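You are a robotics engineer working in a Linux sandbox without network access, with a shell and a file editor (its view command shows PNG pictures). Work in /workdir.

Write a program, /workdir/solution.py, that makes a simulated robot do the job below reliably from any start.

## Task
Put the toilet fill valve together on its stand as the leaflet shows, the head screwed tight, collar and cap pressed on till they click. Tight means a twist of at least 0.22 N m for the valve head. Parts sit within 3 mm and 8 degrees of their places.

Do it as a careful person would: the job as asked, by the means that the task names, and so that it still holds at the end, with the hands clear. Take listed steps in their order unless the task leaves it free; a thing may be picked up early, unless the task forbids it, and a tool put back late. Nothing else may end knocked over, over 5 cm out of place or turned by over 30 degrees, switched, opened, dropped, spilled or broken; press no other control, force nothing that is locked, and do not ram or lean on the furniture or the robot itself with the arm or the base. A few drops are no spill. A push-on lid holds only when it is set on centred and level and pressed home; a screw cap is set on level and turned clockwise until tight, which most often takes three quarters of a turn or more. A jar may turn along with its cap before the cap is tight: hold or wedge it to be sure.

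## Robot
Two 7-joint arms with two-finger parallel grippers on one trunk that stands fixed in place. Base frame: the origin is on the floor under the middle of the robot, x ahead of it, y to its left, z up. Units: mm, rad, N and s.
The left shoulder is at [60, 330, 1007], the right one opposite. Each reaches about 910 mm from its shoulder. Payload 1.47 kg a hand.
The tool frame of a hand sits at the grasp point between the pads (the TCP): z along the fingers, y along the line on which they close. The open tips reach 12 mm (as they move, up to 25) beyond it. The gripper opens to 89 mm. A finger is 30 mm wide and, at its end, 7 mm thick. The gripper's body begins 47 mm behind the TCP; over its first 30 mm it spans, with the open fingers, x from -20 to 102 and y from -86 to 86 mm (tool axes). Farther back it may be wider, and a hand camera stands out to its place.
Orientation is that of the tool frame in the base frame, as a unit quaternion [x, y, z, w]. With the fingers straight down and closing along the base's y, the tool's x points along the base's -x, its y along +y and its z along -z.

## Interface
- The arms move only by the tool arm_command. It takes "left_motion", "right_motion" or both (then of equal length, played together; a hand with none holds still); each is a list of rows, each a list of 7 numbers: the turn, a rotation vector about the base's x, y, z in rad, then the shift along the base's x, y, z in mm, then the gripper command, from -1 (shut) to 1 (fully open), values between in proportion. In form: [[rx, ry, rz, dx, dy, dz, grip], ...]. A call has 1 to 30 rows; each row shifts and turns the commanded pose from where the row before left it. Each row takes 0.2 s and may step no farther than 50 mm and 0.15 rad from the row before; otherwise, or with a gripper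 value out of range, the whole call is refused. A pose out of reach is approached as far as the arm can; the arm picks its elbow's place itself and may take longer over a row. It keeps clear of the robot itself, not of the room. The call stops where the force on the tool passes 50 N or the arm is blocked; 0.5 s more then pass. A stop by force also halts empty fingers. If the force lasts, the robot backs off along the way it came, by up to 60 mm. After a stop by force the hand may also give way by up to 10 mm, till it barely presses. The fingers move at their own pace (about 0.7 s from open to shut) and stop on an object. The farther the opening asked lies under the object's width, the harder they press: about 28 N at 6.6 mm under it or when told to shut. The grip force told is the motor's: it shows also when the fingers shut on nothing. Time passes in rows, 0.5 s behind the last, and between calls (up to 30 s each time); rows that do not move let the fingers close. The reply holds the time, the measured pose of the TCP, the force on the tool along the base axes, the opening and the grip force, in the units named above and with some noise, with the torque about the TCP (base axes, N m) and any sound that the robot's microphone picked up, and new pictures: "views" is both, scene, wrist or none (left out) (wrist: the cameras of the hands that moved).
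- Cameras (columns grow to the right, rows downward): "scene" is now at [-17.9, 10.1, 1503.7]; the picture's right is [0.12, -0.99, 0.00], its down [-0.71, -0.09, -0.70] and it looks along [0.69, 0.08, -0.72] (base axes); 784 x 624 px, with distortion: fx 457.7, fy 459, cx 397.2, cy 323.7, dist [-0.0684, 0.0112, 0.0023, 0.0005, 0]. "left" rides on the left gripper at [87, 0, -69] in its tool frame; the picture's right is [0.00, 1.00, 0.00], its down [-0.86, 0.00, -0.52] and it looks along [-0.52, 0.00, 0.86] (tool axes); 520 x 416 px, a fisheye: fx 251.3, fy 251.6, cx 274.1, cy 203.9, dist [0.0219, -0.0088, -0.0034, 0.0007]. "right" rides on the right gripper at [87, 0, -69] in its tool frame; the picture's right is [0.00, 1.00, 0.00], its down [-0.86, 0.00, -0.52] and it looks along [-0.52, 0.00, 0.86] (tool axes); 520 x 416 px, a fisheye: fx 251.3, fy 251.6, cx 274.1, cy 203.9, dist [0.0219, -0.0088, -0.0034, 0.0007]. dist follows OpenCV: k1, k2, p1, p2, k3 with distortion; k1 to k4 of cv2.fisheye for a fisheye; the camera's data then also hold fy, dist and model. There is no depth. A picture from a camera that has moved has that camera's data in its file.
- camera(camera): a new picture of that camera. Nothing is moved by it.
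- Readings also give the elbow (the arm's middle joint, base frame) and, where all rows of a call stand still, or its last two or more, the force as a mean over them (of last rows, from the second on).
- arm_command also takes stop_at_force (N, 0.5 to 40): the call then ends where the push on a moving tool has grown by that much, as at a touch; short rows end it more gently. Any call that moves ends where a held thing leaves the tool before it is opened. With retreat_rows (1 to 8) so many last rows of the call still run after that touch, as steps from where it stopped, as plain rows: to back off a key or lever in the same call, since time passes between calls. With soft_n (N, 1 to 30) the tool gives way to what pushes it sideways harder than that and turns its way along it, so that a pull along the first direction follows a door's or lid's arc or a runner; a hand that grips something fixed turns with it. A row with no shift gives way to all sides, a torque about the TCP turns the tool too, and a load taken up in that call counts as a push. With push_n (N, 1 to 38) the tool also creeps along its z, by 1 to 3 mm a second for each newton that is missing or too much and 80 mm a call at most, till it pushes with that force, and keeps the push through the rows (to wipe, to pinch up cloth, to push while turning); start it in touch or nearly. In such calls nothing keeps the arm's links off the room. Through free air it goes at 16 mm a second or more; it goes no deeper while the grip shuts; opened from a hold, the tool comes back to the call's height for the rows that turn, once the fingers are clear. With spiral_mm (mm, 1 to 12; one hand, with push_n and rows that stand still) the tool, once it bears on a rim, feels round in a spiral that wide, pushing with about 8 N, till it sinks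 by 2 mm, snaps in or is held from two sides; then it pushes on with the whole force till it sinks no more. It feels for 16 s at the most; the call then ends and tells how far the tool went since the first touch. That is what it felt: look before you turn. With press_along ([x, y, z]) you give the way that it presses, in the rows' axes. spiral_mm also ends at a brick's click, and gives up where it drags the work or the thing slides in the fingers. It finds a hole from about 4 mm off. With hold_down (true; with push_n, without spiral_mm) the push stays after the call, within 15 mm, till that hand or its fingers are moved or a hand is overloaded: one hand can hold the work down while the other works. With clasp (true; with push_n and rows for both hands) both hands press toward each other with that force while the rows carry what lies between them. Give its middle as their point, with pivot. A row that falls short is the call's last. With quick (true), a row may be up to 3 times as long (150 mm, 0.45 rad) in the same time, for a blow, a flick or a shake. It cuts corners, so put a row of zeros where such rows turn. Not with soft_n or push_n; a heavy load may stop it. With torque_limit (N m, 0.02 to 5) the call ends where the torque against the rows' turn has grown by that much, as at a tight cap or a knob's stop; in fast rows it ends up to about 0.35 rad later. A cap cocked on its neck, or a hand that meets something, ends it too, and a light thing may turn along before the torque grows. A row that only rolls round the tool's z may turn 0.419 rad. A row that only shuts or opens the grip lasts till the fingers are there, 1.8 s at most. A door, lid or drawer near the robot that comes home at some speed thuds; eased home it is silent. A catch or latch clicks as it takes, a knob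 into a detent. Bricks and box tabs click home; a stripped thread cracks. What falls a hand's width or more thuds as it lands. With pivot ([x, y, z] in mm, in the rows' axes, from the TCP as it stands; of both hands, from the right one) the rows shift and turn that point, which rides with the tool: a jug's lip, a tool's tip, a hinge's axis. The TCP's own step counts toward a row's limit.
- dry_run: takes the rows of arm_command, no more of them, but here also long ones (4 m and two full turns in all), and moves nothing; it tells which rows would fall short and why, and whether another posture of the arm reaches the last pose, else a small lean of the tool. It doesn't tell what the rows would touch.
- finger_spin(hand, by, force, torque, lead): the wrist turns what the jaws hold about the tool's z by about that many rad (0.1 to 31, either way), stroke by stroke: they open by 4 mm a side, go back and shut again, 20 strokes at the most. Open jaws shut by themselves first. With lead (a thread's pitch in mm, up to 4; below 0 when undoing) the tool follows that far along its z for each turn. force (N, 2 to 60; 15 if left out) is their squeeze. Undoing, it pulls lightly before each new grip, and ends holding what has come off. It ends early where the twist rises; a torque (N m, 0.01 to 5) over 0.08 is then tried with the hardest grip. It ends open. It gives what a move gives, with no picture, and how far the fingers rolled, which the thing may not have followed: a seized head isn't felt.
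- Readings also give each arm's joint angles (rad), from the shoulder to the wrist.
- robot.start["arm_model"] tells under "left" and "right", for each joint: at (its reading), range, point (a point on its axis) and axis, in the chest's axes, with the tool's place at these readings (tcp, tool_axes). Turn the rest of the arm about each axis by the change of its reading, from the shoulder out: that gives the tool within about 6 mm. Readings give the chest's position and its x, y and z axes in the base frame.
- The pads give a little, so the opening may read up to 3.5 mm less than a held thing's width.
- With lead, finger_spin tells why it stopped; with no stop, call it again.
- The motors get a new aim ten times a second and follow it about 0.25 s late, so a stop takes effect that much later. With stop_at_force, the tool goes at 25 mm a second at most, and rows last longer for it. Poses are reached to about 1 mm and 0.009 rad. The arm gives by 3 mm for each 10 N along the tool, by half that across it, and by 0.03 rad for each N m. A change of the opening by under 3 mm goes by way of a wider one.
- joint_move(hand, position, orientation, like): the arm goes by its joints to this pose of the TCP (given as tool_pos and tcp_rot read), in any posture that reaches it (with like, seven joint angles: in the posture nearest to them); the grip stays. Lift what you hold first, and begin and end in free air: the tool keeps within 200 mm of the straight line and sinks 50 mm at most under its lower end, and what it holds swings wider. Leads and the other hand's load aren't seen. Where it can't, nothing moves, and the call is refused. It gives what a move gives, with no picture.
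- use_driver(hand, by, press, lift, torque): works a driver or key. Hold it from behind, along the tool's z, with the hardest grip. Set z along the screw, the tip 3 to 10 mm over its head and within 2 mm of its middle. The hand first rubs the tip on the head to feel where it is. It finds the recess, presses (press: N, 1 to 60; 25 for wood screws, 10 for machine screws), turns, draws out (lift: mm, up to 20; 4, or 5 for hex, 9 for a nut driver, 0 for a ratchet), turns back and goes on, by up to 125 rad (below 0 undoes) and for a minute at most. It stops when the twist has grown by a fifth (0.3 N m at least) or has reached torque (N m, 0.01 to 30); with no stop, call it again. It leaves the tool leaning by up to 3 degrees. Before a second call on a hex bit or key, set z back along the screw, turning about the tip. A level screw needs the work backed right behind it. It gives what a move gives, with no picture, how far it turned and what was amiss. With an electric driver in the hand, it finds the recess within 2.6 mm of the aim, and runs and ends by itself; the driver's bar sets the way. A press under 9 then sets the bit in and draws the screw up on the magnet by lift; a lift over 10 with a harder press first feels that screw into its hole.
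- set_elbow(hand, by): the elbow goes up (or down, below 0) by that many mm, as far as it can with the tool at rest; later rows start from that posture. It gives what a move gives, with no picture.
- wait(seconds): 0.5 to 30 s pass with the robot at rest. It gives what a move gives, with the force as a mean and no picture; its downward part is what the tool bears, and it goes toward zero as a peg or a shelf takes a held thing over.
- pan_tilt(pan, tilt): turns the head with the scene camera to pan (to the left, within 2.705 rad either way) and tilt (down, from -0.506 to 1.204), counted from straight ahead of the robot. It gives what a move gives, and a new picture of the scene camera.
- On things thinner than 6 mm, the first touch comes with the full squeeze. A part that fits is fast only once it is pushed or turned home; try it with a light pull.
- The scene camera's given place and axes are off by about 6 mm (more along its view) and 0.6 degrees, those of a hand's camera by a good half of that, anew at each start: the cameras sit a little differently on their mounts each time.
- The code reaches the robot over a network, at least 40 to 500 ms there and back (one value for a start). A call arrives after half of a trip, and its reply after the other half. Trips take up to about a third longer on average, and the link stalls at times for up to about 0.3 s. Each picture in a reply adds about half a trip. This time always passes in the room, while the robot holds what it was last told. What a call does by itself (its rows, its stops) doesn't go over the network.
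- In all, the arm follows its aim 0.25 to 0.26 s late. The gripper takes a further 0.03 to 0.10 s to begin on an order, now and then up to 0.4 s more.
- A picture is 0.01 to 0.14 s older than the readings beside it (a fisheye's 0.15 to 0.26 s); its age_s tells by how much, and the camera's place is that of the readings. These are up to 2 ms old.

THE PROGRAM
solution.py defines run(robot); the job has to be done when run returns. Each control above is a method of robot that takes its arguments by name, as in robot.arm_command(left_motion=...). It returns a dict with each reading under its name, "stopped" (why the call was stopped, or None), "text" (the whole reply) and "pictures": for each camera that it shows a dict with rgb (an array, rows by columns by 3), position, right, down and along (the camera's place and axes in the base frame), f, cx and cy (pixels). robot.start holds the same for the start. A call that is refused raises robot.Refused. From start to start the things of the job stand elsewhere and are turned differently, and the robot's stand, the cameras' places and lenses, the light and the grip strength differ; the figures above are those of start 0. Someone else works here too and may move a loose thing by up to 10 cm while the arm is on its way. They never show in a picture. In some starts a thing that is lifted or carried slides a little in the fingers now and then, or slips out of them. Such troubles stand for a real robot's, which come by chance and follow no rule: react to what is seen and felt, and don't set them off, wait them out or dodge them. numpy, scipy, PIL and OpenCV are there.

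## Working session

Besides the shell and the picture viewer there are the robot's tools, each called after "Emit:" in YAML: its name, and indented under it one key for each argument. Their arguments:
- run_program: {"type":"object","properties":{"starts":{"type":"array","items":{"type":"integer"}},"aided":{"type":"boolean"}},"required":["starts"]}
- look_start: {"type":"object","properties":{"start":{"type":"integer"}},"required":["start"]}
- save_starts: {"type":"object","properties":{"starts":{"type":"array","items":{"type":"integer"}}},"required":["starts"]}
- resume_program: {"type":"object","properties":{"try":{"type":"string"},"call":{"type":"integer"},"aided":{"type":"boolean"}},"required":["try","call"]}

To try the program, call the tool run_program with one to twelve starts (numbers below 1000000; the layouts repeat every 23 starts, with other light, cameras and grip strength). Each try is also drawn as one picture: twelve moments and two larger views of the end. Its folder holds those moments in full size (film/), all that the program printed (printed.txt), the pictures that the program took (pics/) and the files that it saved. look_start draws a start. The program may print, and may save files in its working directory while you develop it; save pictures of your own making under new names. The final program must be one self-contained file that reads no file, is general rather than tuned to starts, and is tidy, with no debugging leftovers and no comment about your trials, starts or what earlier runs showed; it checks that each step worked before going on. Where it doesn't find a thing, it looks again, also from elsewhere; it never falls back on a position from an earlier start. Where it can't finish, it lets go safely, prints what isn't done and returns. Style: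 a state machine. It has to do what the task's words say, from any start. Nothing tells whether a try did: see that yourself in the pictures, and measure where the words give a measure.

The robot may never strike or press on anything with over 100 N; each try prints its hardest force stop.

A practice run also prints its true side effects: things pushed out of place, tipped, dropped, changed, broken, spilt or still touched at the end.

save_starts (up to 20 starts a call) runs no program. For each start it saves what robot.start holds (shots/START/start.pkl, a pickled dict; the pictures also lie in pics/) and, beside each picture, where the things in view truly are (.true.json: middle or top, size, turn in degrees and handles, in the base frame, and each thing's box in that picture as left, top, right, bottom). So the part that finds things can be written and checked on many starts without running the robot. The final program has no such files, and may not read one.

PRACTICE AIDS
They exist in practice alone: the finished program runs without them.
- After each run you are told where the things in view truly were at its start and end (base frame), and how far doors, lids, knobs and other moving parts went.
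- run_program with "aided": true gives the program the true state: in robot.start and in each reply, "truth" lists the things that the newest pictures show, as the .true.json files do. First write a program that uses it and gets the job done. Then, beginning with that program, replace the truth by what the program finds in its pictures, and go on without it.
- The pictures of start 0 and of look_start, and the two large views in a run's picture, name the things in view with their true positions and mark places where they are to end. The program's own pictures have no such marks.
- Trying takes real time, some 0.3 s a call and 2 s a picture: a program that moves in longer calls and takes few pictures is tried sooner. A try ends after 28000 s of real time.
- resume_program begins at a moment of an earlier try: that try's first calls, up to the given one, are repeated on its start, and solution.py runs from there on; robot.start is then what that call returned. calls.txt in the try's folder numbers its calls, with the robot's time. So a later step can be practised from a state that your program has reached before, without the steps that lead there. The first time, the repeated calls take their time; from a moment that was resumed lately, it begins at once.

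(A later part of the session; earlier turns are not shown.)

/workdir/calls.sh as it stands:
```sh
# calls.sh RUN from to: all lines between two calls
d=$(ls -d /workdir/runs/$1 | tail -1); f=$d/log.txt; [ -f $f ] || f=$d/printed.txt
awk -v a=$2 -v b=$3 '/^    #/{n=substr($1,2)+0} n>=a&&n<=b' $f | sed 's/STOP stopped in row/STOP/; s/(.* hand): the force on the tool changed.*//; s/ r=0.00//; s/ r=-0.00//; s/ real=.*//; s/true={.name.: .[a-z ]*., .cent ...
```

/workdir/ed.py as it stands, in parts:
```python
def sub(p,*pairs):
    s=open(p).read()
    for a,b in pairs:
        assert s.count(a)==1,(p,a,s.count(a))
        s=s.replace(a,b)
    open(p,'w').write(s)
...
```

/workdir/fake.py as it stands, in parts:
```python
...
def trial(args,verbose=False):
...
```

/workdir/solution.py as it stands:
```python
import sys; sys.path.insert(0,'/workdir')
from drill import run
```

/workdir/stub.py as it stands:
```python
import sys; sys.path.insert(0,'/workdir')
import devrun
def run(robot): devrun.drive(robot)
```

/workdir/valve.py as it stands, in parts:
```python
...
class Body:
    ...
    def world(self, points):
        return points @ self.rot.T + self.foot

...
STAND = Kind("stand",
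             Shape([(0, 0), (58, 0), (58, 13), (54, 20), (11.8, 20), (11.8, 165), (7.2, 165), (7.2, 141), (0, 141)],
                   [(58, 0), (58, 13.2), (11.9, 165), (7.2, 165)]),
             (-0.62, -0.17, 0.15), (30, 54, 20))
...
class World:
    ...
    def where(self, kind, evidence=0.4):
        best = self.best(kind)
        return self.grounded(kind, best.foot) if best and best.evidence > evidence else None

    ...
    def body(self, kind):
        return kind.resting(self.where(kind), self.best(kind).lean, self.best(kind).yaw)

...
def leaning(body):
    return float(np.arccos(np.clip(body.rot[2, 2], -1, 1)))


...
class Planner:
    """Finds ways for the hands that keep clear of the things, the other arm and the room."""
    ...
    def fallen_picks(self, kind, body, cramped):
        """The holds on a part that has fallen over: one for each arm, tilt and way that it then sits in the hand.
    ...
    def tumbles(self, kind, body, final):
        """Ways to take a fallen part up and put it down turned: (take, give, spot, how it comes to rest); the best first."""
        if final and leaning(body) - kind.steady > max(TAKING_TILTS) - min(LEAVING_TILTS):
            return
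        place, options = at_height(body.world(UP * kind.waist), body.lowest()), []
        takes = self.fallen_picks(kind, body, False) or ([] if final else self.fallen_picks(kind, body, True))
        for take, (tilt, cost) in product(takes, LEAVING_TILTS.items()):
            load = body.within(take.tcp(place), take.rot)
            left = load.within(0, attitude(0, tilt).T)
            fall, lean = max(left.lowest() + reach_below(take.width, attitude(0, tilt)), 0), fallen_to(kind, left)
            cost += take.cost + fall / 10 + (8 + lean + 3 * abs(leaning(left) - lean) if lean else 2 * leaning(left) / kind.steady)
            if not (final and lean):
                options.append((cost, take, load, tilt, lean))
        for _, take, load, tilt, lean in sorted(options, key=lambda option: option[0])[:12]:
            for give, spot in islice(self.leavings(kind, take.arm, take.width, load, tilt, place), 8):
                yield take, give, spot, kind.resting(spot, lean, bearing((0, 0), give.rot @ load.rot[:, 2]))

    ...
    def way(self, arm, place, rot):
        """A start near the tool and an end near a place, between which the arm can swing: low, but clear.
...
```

```bash
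cd /workdir; export OMP_NUM_THREADS=1; cat > t.py <<'EOF'
import fake
from fake import *
real=Planner.righting; n=[0]
def r(s,kind):
    b=s.world.body(kind); way=real(s,kind)
    if leaning(b)>3 and n[0]<4:
        n[0]+=1
        print('AT',s.world.where(kind),'stand',s.world.where(STAND),'picks',[(w.arm.side[0],w.tilt,round(w.cost,1)) for w in s.fallen_picks(kind,b,False)],file=sys.stderr)
        print('   ',[(t.arm.side[0],t.tilt,g.tilt,round(leaning(a),1)) for t,g,sp,a in islice(s.tumbles(kind,b,False),0,96,8)],'->',way[0].tilt,way[1].tilt,way[2],file=sys.stderr)
    return way
Planner.righting=r
print(trial((13,213,0.03,0.25))[0])
EOF
python t.py 2>&1 | cut -c1-600
```

```text
AT [616.21   0.25 740.  ] stand [704. -84. 740.] picks [('l', 0.3, np.float64(1.2)), ('l', 0.45, np.float64(1.4)), ('l', 0.0, np.float64(1.5)), ('l', 0.6, np.float64(1.5)), ('l', -0.3, np.float64(2.2)), ('l', 0.85, np.float64(2.5)), ('l', -0.6, np.float64(3.5)), ('l', 1.1, np.float64(4.2)), ('r', 0.85, np.float64(0.7)), ('r', 0.6, np.float64(1.0)), ('r', 0.45, np.float64(1.2)), ('r', 0.3, np.float64(1.3)), ('r', 0.0, np.float64(1.5)), ('r', -0.3, np.float64(2.8)), ('r', 1.1, np.float64(3.1)), ('r', -0.6, np.float64(4.1))]
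    [('r', 0.85, 0.85, 3.1), ('r', 0.85, 1.1, 3.1), ('r', 0.6, 0.6, 3.1), ('r', 0.45, 0.45, 3.1), ('r', 0.85, 0.6, 3.1), ('r', 0.6, 0.85, 3.1), ('l', 0.3, 0.3, 3.1), ('l', 0.6, 0.6, 3.1), ('r', 0.3, 0.3, 3.1), ('l', 0.45, 0.45, 3.1), ('r', 0.45, 0.6, 3.1), ('r', 0.6, 0.45, 3.1)] -> 0.85 0.85 [646.  53. 740.]
AT [616.21   0.25 740.  ] stand [704. -84. 740.] picks [('l', 0.3, np.float64(1.7)), ('l', 0.45, np.float64(1.9)), ('l', 0.0, np.float64(2.0)), ('l', 0.6, np.float64(2.0)), ('l', -0.3, np.float64(2.7)), ('l', 0.85, np.float64(3.0)), ('l', -0.6, np.float64(4.0)), ('l', 1.1, np.float64(4.7)), ('r', 0.85, np.float64(-0.6)), ('r', 0.6, np.float64(0.5)), ('r', 0.45, np.float64(0.7)), ('r', 0.3, np.float64(0.8)), ('r', 0.0, np.float64(1.0)), ('r', -0.3, np.float64(2.3)), ('r', 1.1, np.float64(2.6)), ('r', -0.6, np.float64(3.6))]
    [('r', 0.85, 0.85, 3.1), ('r', 0.85, 1.1, 3.1), ('r', 0.85, 0.6, 3.1), ('r', 0.6, 0.6, 3.1), ('r', 0.85, 0.45, 3.1), ('r', 0.45, 0.45, 3.1), ('r', 0.6, 0.85, 3.1), ('r', 0.3, 0.3, 3.1), ('r', 0.85, -0.85, 1.4), ('r', 0.45, 0.6, 3.1), ('r', 0.6, 0.45, 3.1), ('r', 0.85, 0.3, 3.1)] -> 0.85 0.85 [646.  53. 740.]
AT [646.  53. 740.] stand [704. -84. 740.] picks [('l', 1.1, np.float64(0.5)), ('l', 0.85, np.float64(0.7)), ('l', 0.6, np.float64(1.0)), ('l', 0.45, np.float64(1.2)), ('l', 0.3, np.float64(1.3)), ('l', 0.0, np.float64(1.5)), ('l', -0.3, np.float64(2.7)), ('l', -0.6, np.float64(4.0)), ('r', 0.85, np.float64(-0.6)), ('r', 0.6, np.float64(0.5)), ('r', 0.45, np.float64(0.7)), ('r', 0.3, np.float64(0.8)), ('r', 1.1, np.float64(1.6)), ('r', -0.3, np.float64(2.3)), ('r', -0.6, np.float64(3.5)), ('r', 0.0, np.float64(3.0))]
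    [('r', 0.85, 0.85, 3.1), ('r', 0.85, 1.1, 3.1), ('l', 1.1, 1.1, 3.1), ('r', 0.85, 0.6, 3.1), ('l', 0.85, 0.85, 3.1), ('r', 0.6, 0.6, 3.1), ('l', 1.1, -0.6, 1.4), ('r', 0.85, 0.45, 3.1), ('r', 0.45, 0.45, 3.1), ('l', 1.1, 0.85, 3.1), ('l', 0.85, 1.1, 3.1), ('r', 0.6, 0.85, 3.1)] -> 0.85 0.85 [646.  53. 740.]
AT [646.  53. 740.] stand [704. -84. 740.] picks [('l', 1.1, np.float64(0.5)), ('l', 0.85, np.float64(0.7)), ('l', 0.6, np.float64(1.0)), ('l', 0.45, np.float64(1.2)), ('l', 0.3, np.float64(1.3)), ('l', 0.0, np.float64(1.5)), ('l', -0.3, np.float64(2.7)), ('l', -0.6, np.float64(4.0)), ('r', 0.85, np.float64(-0.6)), ('r', 0.6, np.float64(0.5)), ('r', 0.45, np.float64(0.7)), ('r', 0.3, np.float64(0.8)), ('r', 1.1, np.float64(1.6)), ('r', -0.3, np.float64(2.3)), ('r', -0.6, np.float64(3.5)), ('r', 0.0, np.float64(3.0))]
    [('r', 0.85, 0.85, 3.1), ('r', 0.85, 1.1, 3.1), ('l', 1.1, 1.1, 3.1), ('r', 0.85, 0.6, 3.1), ('l', 0.85, 0.85, 3.1), ('r', 0.6, 0.6, 3.1), ('l', 1.1, -0.6, 1.4), ('r', 0.85, 0.45, 3.1), ('r', 0.45, 0.45, 3.1), ('l', 1.1, 0.85, 3.1), ('l', 0.85, 1.1, 3.1), ('r', 0.6, 0.85, 3.1)] -> 0.85 0.85 [646.  53. 740.]
(13, 213) ok   steps=141 calls=745 elbow=-467  ['drop filter 1.4', 'tumble filter 1.4->0.0 fall 0', 'drop filter 3.1', 'tumble filter 3.1->3.1 fall 0', 'tumble filter 3.1->3.1 fall 0', 'tumble filter 3.1->3.1 fall 0', 'tumble filter 3.1->3.1 fall 0', 'tumble filter 3.1->3.1 fall 0', 'drop filter 1.4', 'tumble filter 1.4->0.0 fall 8', 'drop cap 3.1', 'tumble cap 3.1->1.7 fall 0', 'tumble cap 1.6->0.5 fall 0'] {'the inlet filter is not in the fingers as it should': 3, 'the valve cap is not in the fingers as it should be': 1}
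```

```bash
cd /workdir; export OMP_NUM_THREADS=1; grep -n "8 + lean\|8 + 3 \* lean" src/f_plan.py; python - <<'EOF'
from ed import *
if "(8 + lean + 3 *" in open(F).read():
    sub(F,("(8 + lean + 3 * abs(leaning(left) - lean) if lean else","(4 + 4 * lean + 3 * abs(leaning(left) - lean) if lean else"))
EOF
sh build.sh; python - <<'EOF'
import fake
print(fake.trial((13,213,0.03,0.25))[0])
EOF
cp valve.py solution.py; python -c "import ast;ast.parse(open('solution.py').read())"; wc -l solution.py
```

```text
274:            cost += take.cost + fall / 10 + (8 + lean + 3 * abs(leaning(left) - lean) if lean else 2 * leaning(left) / kind.steady)
(13, 213) ok   steps=133 calls=696 elbow=-467  ['drop filter 1.4', 'tumble filter 1.4->0.0 fall 0', 'drop filter 3.1', 'tumble filter 3.1->1.4 fall 24', 'tumble filter 1.4->0.0 fall 8', 'drop seal 2.1', 'tumble seal 2.1->2.1 fall 0', 'tumble seal 2.1->0.8 fall 23', 'drop seal 3.1', 'tumble seal 3.1->2.0 fall 0', 'tumble seal 2.1->0.7 fall 5'] {'the inlet filter is not in the fingers as it should': 2, 'the valve seal is not in the fingers as it should b': 2}
1787 solution.py
```

Emit:
run_program:
  starts: [116,120,122,128]

```text
start 116: the program ran to its end; ended at 638 s after 384 calls; force stops 0; side effects: none; picture: runs/036_start116/film.png
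truly, at the start (base frame, mm): valve stand middle [724.0, -128.0, 822.0], turned 124.0 degrees; cone washer middle [600.0, 75.0, 747.0], turned 0.0 degrees; float cup middle [709.0, 205.0, 765.0], turned 38.0 degrees; inlet filter middle [596.0, 12.0, 755.0], turned -98.0 degrees; valve seal middle [652.0, -313.0, 749.0], turned -4.0 degrees; lock collar middle [599.0, 214.0, 748.0], turned 60.0 degrees; valve head middle [767.0, -282.0, 757.0], turned -157.0 degrees; valve cap middle [570.0, -273.0, 754.0], turned -115.0 degrees; filter holder middle [595.0, -165.0, 748.0], turned -90.0 degrees
truly, at the end (base frame, mm): valve stand middle [725.0, -124.0, 822.0], turned 120.0 degrees; cone washer middle [725.0, -124.0, 767.0], turned -14.0 degrees; float cup middle [725.0, -124.0, 816.0], turned 8.0 degrees; inlet filter middle [726.0, -124.0, 899.0], turned -106.0 degrees; valve seal middle [725.0, -124.0, 928.0], turned 12.0 degrees; valve head middle [725.0, -124.0, 909.0], turned -167.0 degrees; valve cap middle [725.0, -124.0, 930.0], turned -104.0 degrees
The fill valve is put together.

start 120: the program ran to its end; ended at 676 s after 387 calls; force stops 0; side effects: none; picture: runs/036_start120/film.png
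truly, at the start (base frame, mm): valve stand middle [662.0, -14.0, 822.0], turned -175.0 degrees; cone washer middle [633.0, 304.0, 747.0], turned 98.0 degrees; float cup middle [658.0, 145.0, 765.0], turned 167.0 degrees; inlet filter middle [754.0, -69.0, 755.0], turned -120.0 degrees; valve seal middle [698.0, -122.0, 749.0], turned 92.0 degrees; lock collar middle [560.0, -14.0, 748.0], turned -95.0 degrees; valve head middle [697.0, -271.0, 757.0], turned 5.0 degrees; valve cap middle [637.0, -189.0, 754.0], turned -151.0 degrees; filter holder middle [595.0, -115.0, 748.0], turned -90.0 degrees
truly, at the end (base frame, mm): valve stand middle [665.0, -5.0, 822.0], turned 176.0 degrees; cone washer middle [665.0, -5.0, 767.0], turned 65.0 degrees; float cup middle [666.0, -5.0, 816.0], turned 148.0 degrees; lock collar middle [665.0, -5.0, 783.0], turned -108.0 degrees; valve head middle [665.0, -5.0, 909.0], turned 1.0 degrees; valve cap middle [665.0, -5.0, 930.0], turned -138.0 degrees
The fill valve is put together.

start 122: the program ran to its end; ended at 663 s after 376 calls; force stops 0; side effects: none; picture: runs/036_start122/film.png
truly, at the start (base frame, mm): valve stand middle [704.0, 74.0, 822.0], turned -84.0 degrees; cone washer middle [597.0, 47.0, 747.0], turned 95.0 degrees; float cup middle [638.0, 212.0, 765.0], turned -87.0 degrees; inlet filter middle [669.0, -170.0, 755.0], turned 89.0 degrees; valve seal middle [552.0, 222.0, 749.0], turned 35.0 degrees; lock collar middle [549.0, 117.0, 748.0], turned -108.0 degrees; valve head middle [719.0, -280.0, 757.0], turned -128.0 degrees; valve cap middle [876.0, -90.0, 754.0], turned -175.0 degrees; filter holder middle [595.0, -65.0, 748.0], turned -90.0 degrees
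truly, at the end (base frame, mm): valve stand middle [704.0, 74.0, 822.0], turned -84.0 degrees; cone washer middle [704.0, 74.0, 767.0], turned 93.0 degrees; float cup middle [704.0, 75.0, 816.0], turned -97.0 degrees; valve seal middle [703.0, 74.0, 928.0], turned 24.0 degrees; valve head middle [704.0, 74.0, 909.0], turned -118.0 degrees; valve cap middle [704.0, 74.0, 930.0], turned -159.0 degrees
The fill valve is put together.

start 128: the program ran to its end; ended at 655 s after 404 calls; force stops 0; side effects: none; picture: runs/036_start128/film.png
truly, at the start (base frame, mm): valve stand middle [704.0, -84.0, 822.0], turned -84.0 degrees; cone washer middle [677.0, 274.0, 747.0], turned 57.0 degrees; float cup middle [688.0, 164.0, 765.0], turned -81.0 degrees; inlet filter middle [571.0, -103.0, 755.0], turned 81.0 degrees; valve seal middle [566.0, -16.0, 749.0], turned -107.0 degrees; lock collar middle [604.0, 59.0, 748.0], turned 140.0 degrees; valve head middle [658.0, -247.0, 757.0], turned -98.0 degrees; valve cap middle [736.0, -237.0, 754.0], turned 89.0 degrees; filter holder middle [595.0, -165.0, 748.0], turned -90.0 degrees
truly, at the end (base frame, mm): valve stand middle [714.0, -74.0, 822.0], turned -96.0 degrees; cone washer middle [713.0, -74.0, 767.0], turned 18.0 degrees; float cup middle [715.0, -74.0, 816.0], turned -112.0 degrees; inlet filter middle [714.0, -74.0, 899.0], turned 75.0 degrees; valve seal middle [714.0, -73.0, 928.0], turned -117.0 degrees; lock collar middle [714.0, -74.0, 783.0], turned 121.0 degrees; valve head middle [714.0, -74.0, 909.0], turned -115.0 degrees; valve cap middle [714.0, -74.0, 930.0], turned 102.0 degrees
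The fill valve is put together.
```

View /workdir/runs/036_start128/film.png

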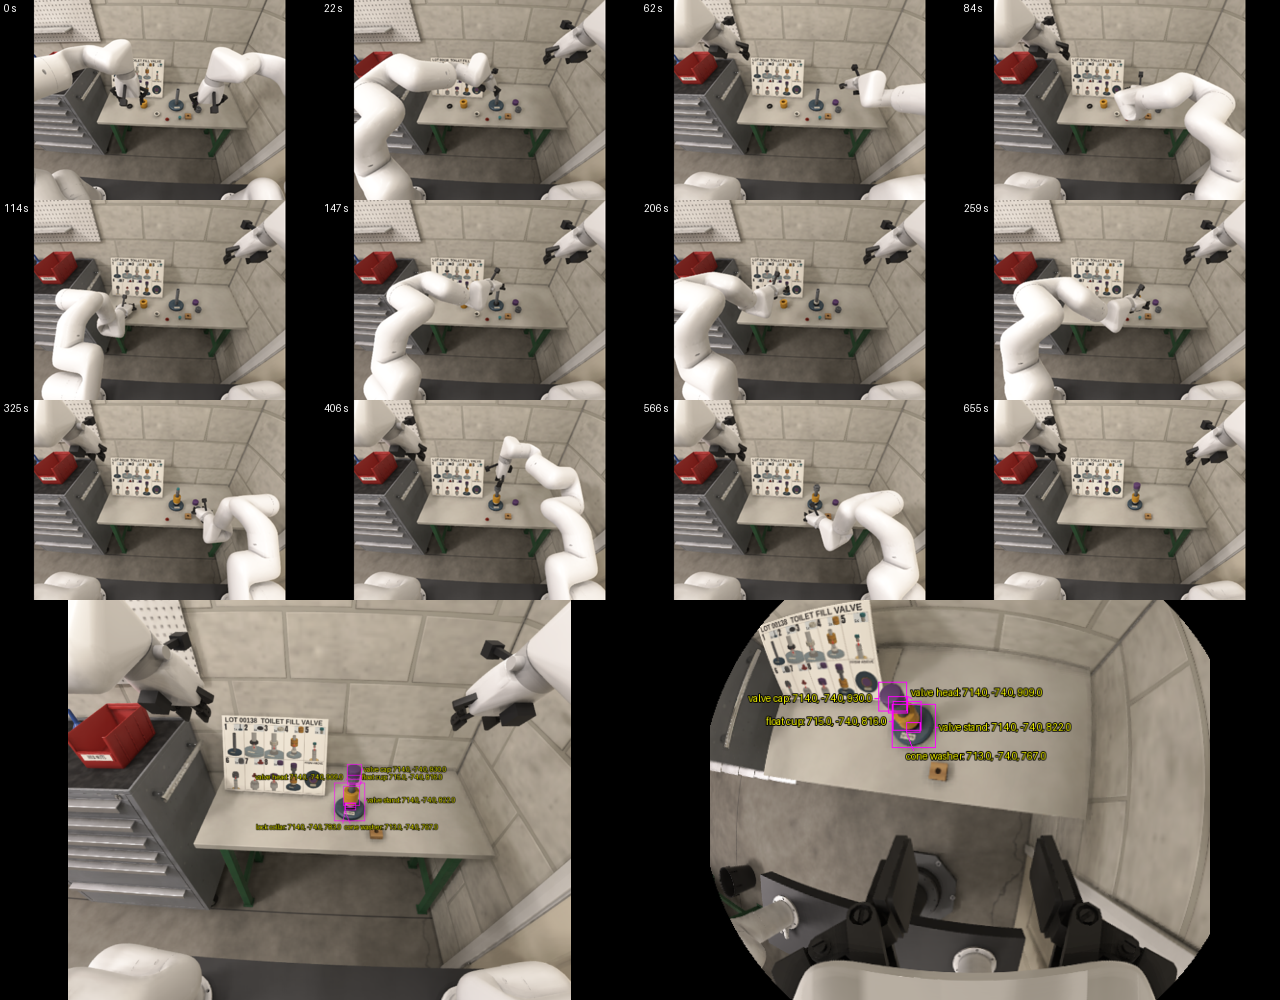

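```bash
cd /workdir; cp -r src src_v5; cat runs/036_start*/printed.txt; ls runs/036_start128 runs/036_start128/film
```

```text
The fill valve is put together.
The fill valve is put together.
The fill valve is put together.
The fill valve is put together.
runs/036_start128:
calls.txt
film
film.png
pics
printed.txt
solution.py

runs/036_start128/film:
00_0s.png
01_22s.png
02_62s.png
03_84s.png
04_114s.png
05_147s.png
06_206s.png
07_259s.png
08_325s.png
09_406s.png
10_566s.png
11_655s.png
```

```bash
cd /workdir; cp stub.py solution.py; cat > last.sh <<'EOF'
# last.sh RUN: setbacks of each try in a batch
for d in /workdir/runs/$1_*; do echo "## $(basename $d)"; awk '/^== /{st=$2" "$3" "$4" #"$6} /^Setback|^Trace|^Not done|REFUSED/{print "  ",st,substr($0,1,110)} /\[truth\] moved/{print "     ",$0}' $d/log.txt | head -${2:-30}; done
EOF
```

```text
(no output)
```

Emit:
run_program:
  starts: [50,55,57,61,62,64,65,67,68,58,60,52]
  aided: true

```text
start 50: the program ran to its end; ended at 650 s after 378 calls; force stops 0; side effects: none; picture: runs/037_start50/film.png
truly, at the start (base frame, mm): valve stand middle [698.0, 82.0, 822.0], turned -90.0 degrees; cone washer middle [524.0, 44.0, 747.0], turned -45.0 degrees; float cup middle [576.0, 141.0, 765.0], turned -40.0 degrees; inlet filter middle [655.0, 196.0, 755.0], turned 130.0 degrees; valve seal middle [710.0, -128.0, 749.0], turned -88.0 degrees; lock collar middle [817.0, 9.0, 748.0], turned 131.0 degrees; valve head middle [702.0, -199.0, 757.0], turned 98.0 degrees; valve cap middle [593.0, -252.0, 754.0], turned 122.0 degrees; filter holder middle [595.0, -65.0, 748.0], turned -90.0 degrees
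truly, at the end (base frame, mm): valve stand middle [706.0, 83.0, 822.0], turned -99.0 degrees; cone washer middle [706.0, 83.0, 767.0], turned -55.0 degrees; float cup middle [706.0, 84.0, 816.0], turned -59.0 degrees; valve head middle [706.0, 83.0, 909.0], turned 87.0 degrees; valve cap middle [706.0, 83.0, 930.0], turned 148.0 degrees
{'The fill valve is put together.': 1}

start 55: the program ran to its end; ended at 798 s after 464 calls; force stops 0; side effects: fv cap is still touched; picture: runs/037_start55/film.png
truly, at the start (base frame, mm): valve stand middle [713.0, 64.0, 822.0], turned -180.0 degrees; cone washer middle [603.0, 94.0, 747.0], turned 19.0 degrees; float cup middle [654.0, 186.0, 765.0], turned -108.0 degrees; inlet filter middle [546.0, -171.0, 755.0], turned -117.0 degrees; valve seal middle [719.0, -169.0, 749.0], turned -162.0 degrees; lock collar middle [573.0, 234.0, 748.0], turned -146.0 degrees; valve head middle [730.0, -58.0, 757.0], turned 28.0 degrees; valve cap middle [632.0, -186.0, 754.0], turned -63.0 degrees; filter holder middle [595.0, -65.0, 748.0], turned -90.0 degrees
truly, at the end (base frame, mm): valve stand middle [715.0, 65.0, 822.0], turned 177.0 degrees; cone washer middle [716.0, 64.0, 767.0], turned 10.0 degrees; float cup middle [714.0, 64.0, 816.0], turned -116.0 degrees; valve seal middle [716.0, 65.0, 928.0], turned -146.0 degrees; valve head middle [715.0, 65.0, 909.0], turned 20.0 degrees; valve cap middle [544.0, -216.0, 992.0], turned -51.0 degrees; filter holder middle [595.0, -65.0, 748.0], turned -90.0 degrees
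{'Setback: the left arm was stopped: stopped in row 3 (left ha': 1, 'Setback: the left arm was stopped: out of reach.': 1, 'Setback: no free way for the left arm.': 22, 'Not done: valve cap.': 1}

start 57: the program ran to its end; ended at 52 s after 38 calls; force stops 0; side effects: panel door leaf is still touched; picture: runs/037_start57/film.png
truly, at the start (base frame, mm): valve stand middle [671.0, -56.0, 822.0], turned -91.0 degrees; cone washer middle [656.0, 290.0, 747.0], turned 123.0 degrees; float cup middle [679.0, 80.0, 765.0], turned 131.0 degrees; inlet filter middle [635.0, -194.0, 755.0], turned 24.0 degrees; valve seal middle [771.0, -107.0, 749.0], turned 142.0 degrees; lock collar middle [612.0, 192.0, 748.0], turned -93.0 degrees; valve head middle [556.0, -7.0, 757.0], turned -171.0 degrees; valve cap middle [734.0, -349.0, 754.0], turned 104.0 degrees; filter holder middle [608.0, -213.0, 748.0], turned -72.0 degrees
truly, at the end (base frame, mm): valve stand middle [671.0, -56.0, 822.0], turned -91.0 degrees; cone washer middle [656.0, 290.0, 747.0], turned 123.0 degrees; float cup middle [679.0, 80.0, 765.0], turned 131.0 degrees; inlet filter middle [635.0, -194.0, 755.0], turned 24.0 degrees; valve seal middle [771.0, -107.0, 749.0], turned 142.0 degrees; lock collar middle [612.0, 192.0, 748.0], turned -93.0 degrees; valve head middle [556.0, -7.0, 757.0], turned -171.0 degrees; valve cap middle [734.0, -349.0, 754.0], turned 104.0 degrees; filter holder middle [608.0, -213.0, 748.0], turned -72.0 degrees
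{'Setback: the left arm was stopped: stopped (right hand): the': 1, 'Setback: the stand is out of reach.': 34, 'Setback: the right arm was stopped: stopped (right hand): th': 1, 'Not done: cone washer, lock collar, float cup, inlet filter,': 1}

start 61: the program ran to its end; ended at 660 s after 396 calls; force stops 0; side effects: none; picture: runs/037_start61/film.png
truly, at the start (base frame, mm): valve stand middle [654.0, 73.0, 822.0], turned -12.0 degrees; cone washer middle [701.0, 333.0, 747.0], turned 178.0 degrees; float cup middle [657.0, 204.0, 765.0], turned 98.0 degrees; inlet filter middle [690.0, -30.0, 755.0], turned -174.0 degrees; valve seal middle [746.0, -49.0, 749.0], turned 55.0 degrees; lock collar middle [579.0, 315.0, 748.0], turned 109.0 degrees; valve head middle [665.0, -131.0, 757.0], turned 104.0 degrees; valve cap middle [699.0, -236.0, 754.0], turned -107.0 degrees; filter holder middle [595.0, -65.0, 748.0], turned -90.0 degrees
truly, at the end (base frame, mm): valve stand middle [675.0, 61.0, 822.0], turned -48.0 degrees; cone washer middle [676.0, 62.0, 767.0], turned 75.0 degrees; float cup middle [675.0, 60.0, 816.0], turned 50.0 degrees; valve seal middle [676.0, 62.0, 928.0], turned 65.0 degrees; lock collar middle [675.0, 61.0, 783.0], turned 50.0 degrees; valve head middle [675.0, 61.0, 909.0], turned 64.0 degrees; valve cap middle [675.0, 61.0, 930.0], turned -83.0 degrees
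{'The fill valve is put together.': 1}

start 62: the program ran to its end; ended at 801 s after 435 calls; force stops 0; side effects: none; picture: runs/037_start62/film.png
truly, at the start (base frame, mm): valve stand middle [701.0, -31.0, 822.0], turned -83.0 degrees; cone washer middle [817.0, -87.0, 747.0], turned 23.0 degrees; float cup middle [601.0, 95.0, 765.0], turned 90.0 degrees; inlet filter middle [561.0, -94.0, 755.0], turned -25.0 degrees; valve seal middle [685.0, 107.0, 749.0], turned -67.0 degrees; lock collar middle [671.0, 186.0, 748.0], turned -153.0 degrees; valve head middle [682.0, -185.0, 757.0], turned -89.0 degrees; valve cap middle [783.0, -329.0, 754.0], turned -113.0 degrees; filter holder middle [595.0, -165.0, 748.0], turned -90.0 degrees
truly, at the end (base frame, mm): valve stand middle [701.0, -29.0, 822.0], turned -85.0 degrees; cone washer middle [701.0, -29.0, 767.0], turned 35.0 degrees; float cup middle [701.0, -29.0, 816.0], turned 82.0 degrees; lock collar middle [701.0, -29.0, 783.0], turned -171.0 degrees; valve head middle [701.0, -29.0, 909.0], turned -100.0 degrees; valve cap middle [701.0, -29.0, 930.0], turned -87.0 degrees
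{'The fill valve is put together.': 1}

start 64: the program ran to its end; ended at 621 s after 382 calls; force stops 0; side effects: none; picture: runs/037_start64/film.png
truly, at the start (base frame, mm): valve stand middle [706.0, 126.0, 822.0], turned 179.0 degrees; cone washer middle [609.0, 238.0, 747.0], turned 135.0 degrees; float cup middle [734.0, -75.0, 765.0], turned 116.0 degrees; inlet filter middle [660.0, -116.0, 755.0], turned -159.0 degrees; valve seal middle [663.0, 7.0, 749.0], turned 59.0 degrees; lock collar middle [689.0, 249.0, 748.0], turned -125.0 degrees; valve head middle [610.0, -207.0, 757.0], turned 54.0 degrees; valve cap middle [584.0, 112.0, 754.0], turned 129.0 degrees; filter holder middle [595.0, -65.0, 748.0], turned -90.0 degrees
truly, at the end (base frame, mm): valve stand middle [706.0, 126.0, 822.0], turned 178.0 degrees; cone washer middle [706.0, 126.0, 767.0], turned 133.0 degrees; float cup middle [707.0, 126.0, 816.0], turned 123.0 degrees; lock collar middle [706.0, 126.0, 783.0], turned -137.0 degrees; valve head middle [706.0, 126.0, 909.0], turned 62.0 degrees; valve cap middle [706.0, 126.0, 930.0], turned 137.0 degrees
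{'The fill valve is put together.': 1}

start 65: the program ran to its end; ended at 708 s after 437 calls; force stops 0; side effects: none; picture: runs/037_start65/film.png
truly, at the start (base frame, mm): valve stand middle [571.0, -443.0, 822.0], turned -137.0 degrees; cone washer middle [649.0, -324.0, 747.0], turned 120.0 degrees; float cup middle [743.0, -241.0, 765.0], turned 59.0 degrees; inlet filter middle [292.0, -553.0, 755.0], turned 107.0 degrees; valve seal middle [527.0, -303.0, 749.0], turned 33.0 degrees; lock collar middle [678.0, -146.0, 748.0], turned -99.0 degrees; valve head middle [436.0, -535.0, 757.0], turned -177.0 degrees; valve cap middle [443.0, -665.0, 754.0], turned -125.0 degrees; filter holder middle [410.0, -431.0, 748.0], turned -135.0 degrees
truly, at the end (base frame, mm): valve stand middle [598.0, -449.0, 822.0], turned -170.0 degrees; cone washer middle [598.0, -448.0, 767.0], turned 104.0 degrees; float cup middle [597.0, -449.0, 816.0], turned 3.0 degrees; inlet filter middle [598.0, -449.0, 899.0], turned 107.0 degrees; lock collar middle [598.0, -449.0, 783.0], turned -126.0 degrees; valve head middle [598.0, -449.0, 909.0], turned 148.0 degrees; valve cap middle [598.0, -449.0, 930.0], turned -96.0 degrees
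{'Setback: the right arm was stopped: stopped in row 5 (right ': 1, 'The fill valve is put together.': 1}

start 67: the program ran to its end; ended at 780 s after 402 calls; force stops 0; side effects: none; picture: runs/037_start67/film.png
truly, at the start (base frame, mm): valve stand middle [698.0, -89.0, 822.0], turned -94.0 degrees; cone washer middle [717.0, 97.0, 747.0], turned 73.0 degrees; float cup middle [678.0, 262.0, 765.0], turned -114.0 degrees; inlet filter middle [746.0, -213.0, 755.0], turned -29.0 degrees; valve seal middle [648.0, -324.0, 749.0], turned 1.0 degrees; lock collar middle [584.0, 107.0, 748.0], turned -175.0 degrees; valve head middle [668.0, -226.0, 757.0], turned -149.0 degrees; valve cap middle [688.0, 18.0, 754.0], turned 76.0 degrees; filter holder middle [595.0, -165.0, 748.0], turned -90.0 degrees
truly, at the end (base frame, mm): valve stand middle [698.0, -87.0, 822.0], turned -97.0 degrees; cone washer middle [698.0, -88.0, 767.0], turned 65.0 degrees; float cup middle [697.0, -88.0, 816.0], turned -144.0 degrees; valve head middle [698.0, -87.0, 909.0], turned -174.0 degrees; valve cap middle [698.0, -87.0, 930.0], turned 70.0 degrees
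{'The fill valve is put together.': 1}

start 68: the program ran to its end; ended at 666 s after 386 calls; force stops 0; side effects: none; picture: runs/037_start68/film.png
truly, at the start (base frame, mm): valve stand middle [699.0, 53.0, 822.0], turned -94.0 degrees; cone washer middle [639.0, 164.0, 747.0], turned 160.0 degrees; float cup middle [822.0, -87.0, 765.0], turned -59.0 degrees; inlet filter middle [731.0, -77.0, 755.0], turned -176.0 degrees; valve seal middle [610.0, -247.0, 749.0], turned -125.0 degrees; lock collar middle [730.0, 158.0, 748.0], turned 124.0 degrees; valve head middle [582.0, -158.0, 757.0], turned 144.0 degrees; valve cap middle [702.0, -209.0, 754.0], turned 75.0 degrees; filter holder middle [595.0, -65.0, 748.0], turned -90.0 degrees
truly, at the end (base frame, mm): valve stand middle [699.0, 53.0, 822.0], turned -94.0 degrees; cone washer middle [699.0, 53.0, 767.0], turned 145.0 degrees; float cup middle [698.0, 54.0, 816.0], turned -46.0 degrees; lock collar middle [699.0, 53.0, 783.0], turned 114.0 degrees; valve head middle [699.0, 53.0, 909.0], turned 137.0 degrees; valve cap middle [699.0, 53.0, 930.0], turned 91.0 degrees
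{'The fill valve is put together.': 1}

start 58: the program ran to its end; ended at 918 s after 467 calls; force stops 0; side effects: none; picture: runs/037_start58/film.png
truly, at the start (base frame, mm): valve stand middle [670.0, -154.0, 822.0], turned -91.0 degrees; cone washer middle [821.0, -185.0, 747.0], turned 128.0 degrees; float cup middle [692.0, 86.0, 765.0], turned 165.0 degrees; inlet filter middle [689.0, -425.0, 755.0], turned 151.0 degrees; valve seal middle [566.0, -123.0, 749.0], turned 43.0 degrees; lock collar middle [712.0, -8.0, 748.0], turned 96.0 degrees; valve head middle [605.0, -5.0, 757.0], turned 62.0 degrees; valve cap middle [796.0, -387.0, 754.0], turned -176.0 degrees; filter holder middle [595.0, -265.0, 748.0], turned -90.0 degrees
truly, at the end (base frame, mm): valve stand middle [668.0, -160.0, 822.0], turned -90.0 degrees; cone washer middle [668.0, -160.0, 767.0], turned 111.0 degrees; float cup middle [668.0, -159.0, 816.0], turned 151.0 degrees; inlet filter middle [668.0, -160.0, 899.0], turned 177.0 degrees; valve seal middle [667.0, -160.0, 928.0], turned 37.0 degrees; lock collar middle [668.0, -160.0, 783.0], turned 92.0 degrees; valve head middle [668.0, -160.0, 909.0], turned 30.0 degrees; valve cap middle [668.0, -160.0, 930.0], turned -155.0 degrees
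{'Setback: the right arm was stopped: stopped in row 11 (right': 1, 'Setback: the valve head does not go on.': 1, 'The fill valve is put together.': 1}

start 60: the program ran to its end; ended at 718 s after 413 calls; force stops 0; side effects: none; picture: runs/037_start60/film.png
truly, at the start (base frame, mm): valve stand middle [561.0, -445.0, 822.0], turned 127.0 degrees; cone washer middle [615.0, -344.0, 747.0], turned 117.0 degrees; float cup middle [613.0, -167.0, 765.0], turned -7.0 degrees; inlet filter middle [693.0, -304.0, 755.0], turned 144.0 degrees; valve seal middle [410.0, -661.0, 749.0], turned 5.0 degrees; lock collar middle [695.0, -216.0, 748.0], turned 160.0 degrees; valve head middle [370.0, -562.0, 757.0], turned 76.0 degrees; valve cap middle [258.0, -596.0, 754.0], turned 118.0 degrees; filter holder middle [410.0, -431.0, 748.0], turned -135.0 degrees
truly, at the end (base frame, mm): valve stand middle [562.0, -445.0, 822.0], turned 126.0 degrees; cone washer middle [562.0, -445.0, 767.0], turned 121.0 degrees; float cup middle [561.0, -445.0, 816.0], turned -37.0 degrees; valve seal middle [561.0, -445.0, 928.0], turned 36.0 degrees; valve head middle [562.0, -445.0, 909.0], turned 80.0 degrees; valve cap middle [562.0, -445.0, 930.0], turned 158.0 degrees
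{'The fill valve is put together.': 1}

start 52: the program ran to its end; ended at 882 s after 434 calls; force stops 0; side effects: none; picture: runs/037_start52/film.png
truly, at the start (base frame, mm): valve stand middle [699.0, -78.0, 822.0], turned -171.0 degrees; cone washer middle [834.0, -61.0, 747.0], turned -150.0 degrees; float cup middle [685.0, 187.0, 765.0], turned -147.0 degrees; inlet filter middle [565.0, 86.0, 755.0], turned -29.0 degrees; valve seal middle [588.0, -78.0, 749.0], turned -31.0 degrees; lock collar middle [570.0, 252.0, 748.0], turned 160.0 degrees; valve head middle [552.0, -244.0, 757.0], turned 69.0 degrees; valve cap middle [737.0, -359.0, 754.0], turned 72.0 degrees; filter holder middle [595.0, -165.0, 748.0], turned -90.0 degrees
truly, at the end (base frame, mm): valve stand middle [706.0, -66.0, 822.0], turned 176.0 degrees; cone washer middle [706.0, -65.0, 767.0], turned 173.0 degrees; float cup middle [707.0, -66.0, 816.0], turned -178.0 degrees; valve seal middle [705.0, -66.0, 928.0], turned -34.0 degrees; lock collar middle [706.0, -66.0, 783.0], turned 119.0 degrees; valve head middle [706.0, -66.0, 909.0], turned 49.0 degrees; valve cap middle [706.0, -66.0, 930.0], turned 97.0 degrees
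{'The fill valve is put together.': 1}
```

```bash
cd /workdir; sh calls.sh 037_start57 0 40 200 | head -70
```

```text
== begin [cone washer] call 0 t=0
 locate shift=[13.83 -1.21 0. ] support=0.69 err=[1.8 2.8 0.5] tilt=0
 locate shift=[ 4.66 14.37 0. ] support=0.12 err=[ 7.6 -46.6 0.5] tilt=0
 locate shift=[2.72 8.36 0. ] support=0.51 err=[200.7 134.9 0.5] tilt=0
 locate shift=[4.61 0.93 0. ] support=0.80 err=[-13.6 353.7 0.5] tilt=0
 locate shift=[ 5.2 -0.57 0. ] support=0.55 err=[ 402. -372.8 0.5] tilt=0
 locate shift=[-0.2 -4.25 0. ] support=0.44 err=[ 256.6 -364. 0.5] tilt=0
 locate shift=[ 5.06 -3.71 0. ] support=0.48 err=[ 234.4 -515.9 0.5] tilt=0
 locate shift=[-1.81 0.51 0. ] support=0.88 err=[-60. 253.3 0.5] tilt=0
 locate shift=[-3.63 -0.15 0. ] support=0.39 err=[118.2 107.6 0.5] tilt=0
 locate shift=[-8.16 -6.29 0. ] support=0.39 err=[591.1 514. 0.5] tilt=0
 locate shift=[-5.5 5.57 0. ] support=0.28 err=[ 301.3 -464.1 0.5] tilt=0
 locate shift=[2.75 0.03 0. ] support=0.99 err=[ 9.5 140.3 0.5] tilt=0
 locate shift=[-1.22 -0.72 0. ] support=0.35 err=[-29.4 134.6 0.5] tilt=0
 locate shift=[0.41 0.22 0. ] support=0.80 err=[ -35.3 -137. 0.5] tilt=0
 locate shift=[ 9.63 -1.5 0. ] support=0.83 err=[-116.1 51.3 0.5] tilt=0
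 locate shift=[-12.55 -7.2 0. ] support=0.21 err=[-78.3 415.6 0.5] tilt=0
 locate shift=[12.09 0.36 0. ] support=0.44 err=[141.4 -4.4 0.5] tilt=0
 locate shift=[-16.67 -2.14 0. ] support=0.37 err=[ 210.1 -524.4 0.5] tilt=0
 locate shift=[ 2.45 -1.29 0. ] support=0.98 err=[104.2 -48.5 0.5] tilt=0
 locate shift=[ 5.47 -8.08 0. ] support=0.72 err=[329.8 402.2 0.5] tilt=0
 locate shift=[10.29 -5.38 0. ] support=0.92 err=[ 67.1 -295.1 0.5] tilt=0
 locate shift=[-9.1 1.97 0. ] support=0.53 err=[182.7 322.3 0.5] tilt=0
 observe stand:0.4/3 washer:0.3/8 collar:0.4/5 cup:0.5/5 filter:0.5/1 head:0.4/3 seal:0.5/5 cap:0.5/5 holder:0.6/2
 #1 5 l j d=[0 0 0] p=[479.7, 306.8, 1257.2] F=[0.6, 0.1, -0.1] Tz=0.02 w=88.7 [0.058, -0.545, -0.002, 1.95, 0.0, 1.136, 0.005]
 #2 7 r j d=[0 0 0] p=[562.3, -335.3, 1077.5] F=[-0.1, 1.1, -0.3] Tz=-0.03 w=88.8 STOP stopped (right hand): the arm was blocked; the commanded pose is now t [1.744, -0.679, -1.342, 1.721, -0.618, 1.4
Setback: the left arm was stopped: stopped (right hand): the arm was blocked; the commanded pose is now the measured one.
== recover [cone washer] call 2 t=7
 #3 8 r w d=[0 0 0] p=[562.4, -335.2, 1077.1] F=[-0.15, 0.17, -0.34] Tz=0.01 w=88.8 
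== review [cone washer] call 3 t=8
Setback: the stand is out of reach.
== recover [cone washer] call 3 t=8
 #4 9 r w d=[0 0 0] p=[562.4, -335.2, 1077.1] F=[0.09, 0.17, -0.19] Tz=-0.02 w=88.8 
== review [cone washer] call 4 t=9
Setback: the stand is out of reach.
== recover [cone washer] call 4 t=9
 #5 11 r w d=[0 0 0] p=[562.4, -335.2, 1077.1] F=[0.2, 0.15, 0.07] Tz=0.02 w=88.8 
== review [cone washer] call 5 t=11
Setback: the stand is out of reach.
== recover [cone washer] call 5 t=11
 #6 12 r w d=[0 0 0] p=[562.4, -335.2, 1077.1] F=[0.07, -0.19, 0.06] Tz=0.05 w=88.8 
== review [cone washer] call 6 t=12
Setback: the stand is out of reach.
== recover [cone washer] call 6 t=12
 #7 13 r w d=[0 0 0] p=[562.4, -335.2, 1077.1] F=[0.25, -0.07, 0.03] Tz=0.0 w=88.8 
== review [cone washer] call 7 t=13
Setback: the stand is out of reach.
== recover [cone washer] call 7 t=13
 #8 14 r w d=[0 0 0] p=[562.4, -335.2, 1077.1] F=[0.19, 0.13, -0.17] Tz=0.0 w=88.8 
== review [cone washer] call 8 t=14
Setback: the stand is out of reach.
== recover [cone washer] call 8 t=14
 #9 16 r w d=[0 0 0] p=[562.4, -335.2, 1077.1] F=[0.03, -0.17, 0.07] Tz=0.0 w=88.8 
== review [cone washer] call 9 t=16
Setback: the stand is out of reach.
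== recover [cone washer] call 9 t=16
 #10 17 r w d=[0 0 0] p=[562.4, -335.2, 1077.1] F=[-0.03, 0.02, -0.07] Tz=-0.04 w=88.8 
== review [cone washer] call 10 t=17
Setback: the stand is out of reach.
== recover [cone washer] call 10 t=17
 #11 18 r w d=[0 0 0] p=[562.4, -335.2, 1077.1] F=[0.16, 0.05, -0.19] Tz=0.01 w=88.8 
== review [cone washer] call 11 t=18
Setback: the stand is out of reach.
== recover [cone washer] call 11 t=18
 #12 20 r w d=[0 0 0] p=[562.4, -335.2, 1077.1] F=[0.23, 0.01, -0.03] Tz=-0.04 w=88.8 
== review [cone washer] call 12 t=20
Setback: the stand is out of reach.
== recover [cone washer] call 12 t=20
 #13 21 r w d=[0 0 0] p=[562.4, -335.2, 1077.1] F=[0.12, 0.02, 0.08] Tz=0.0 w=88.8 
== review [cone washer] call 13 t=21
```

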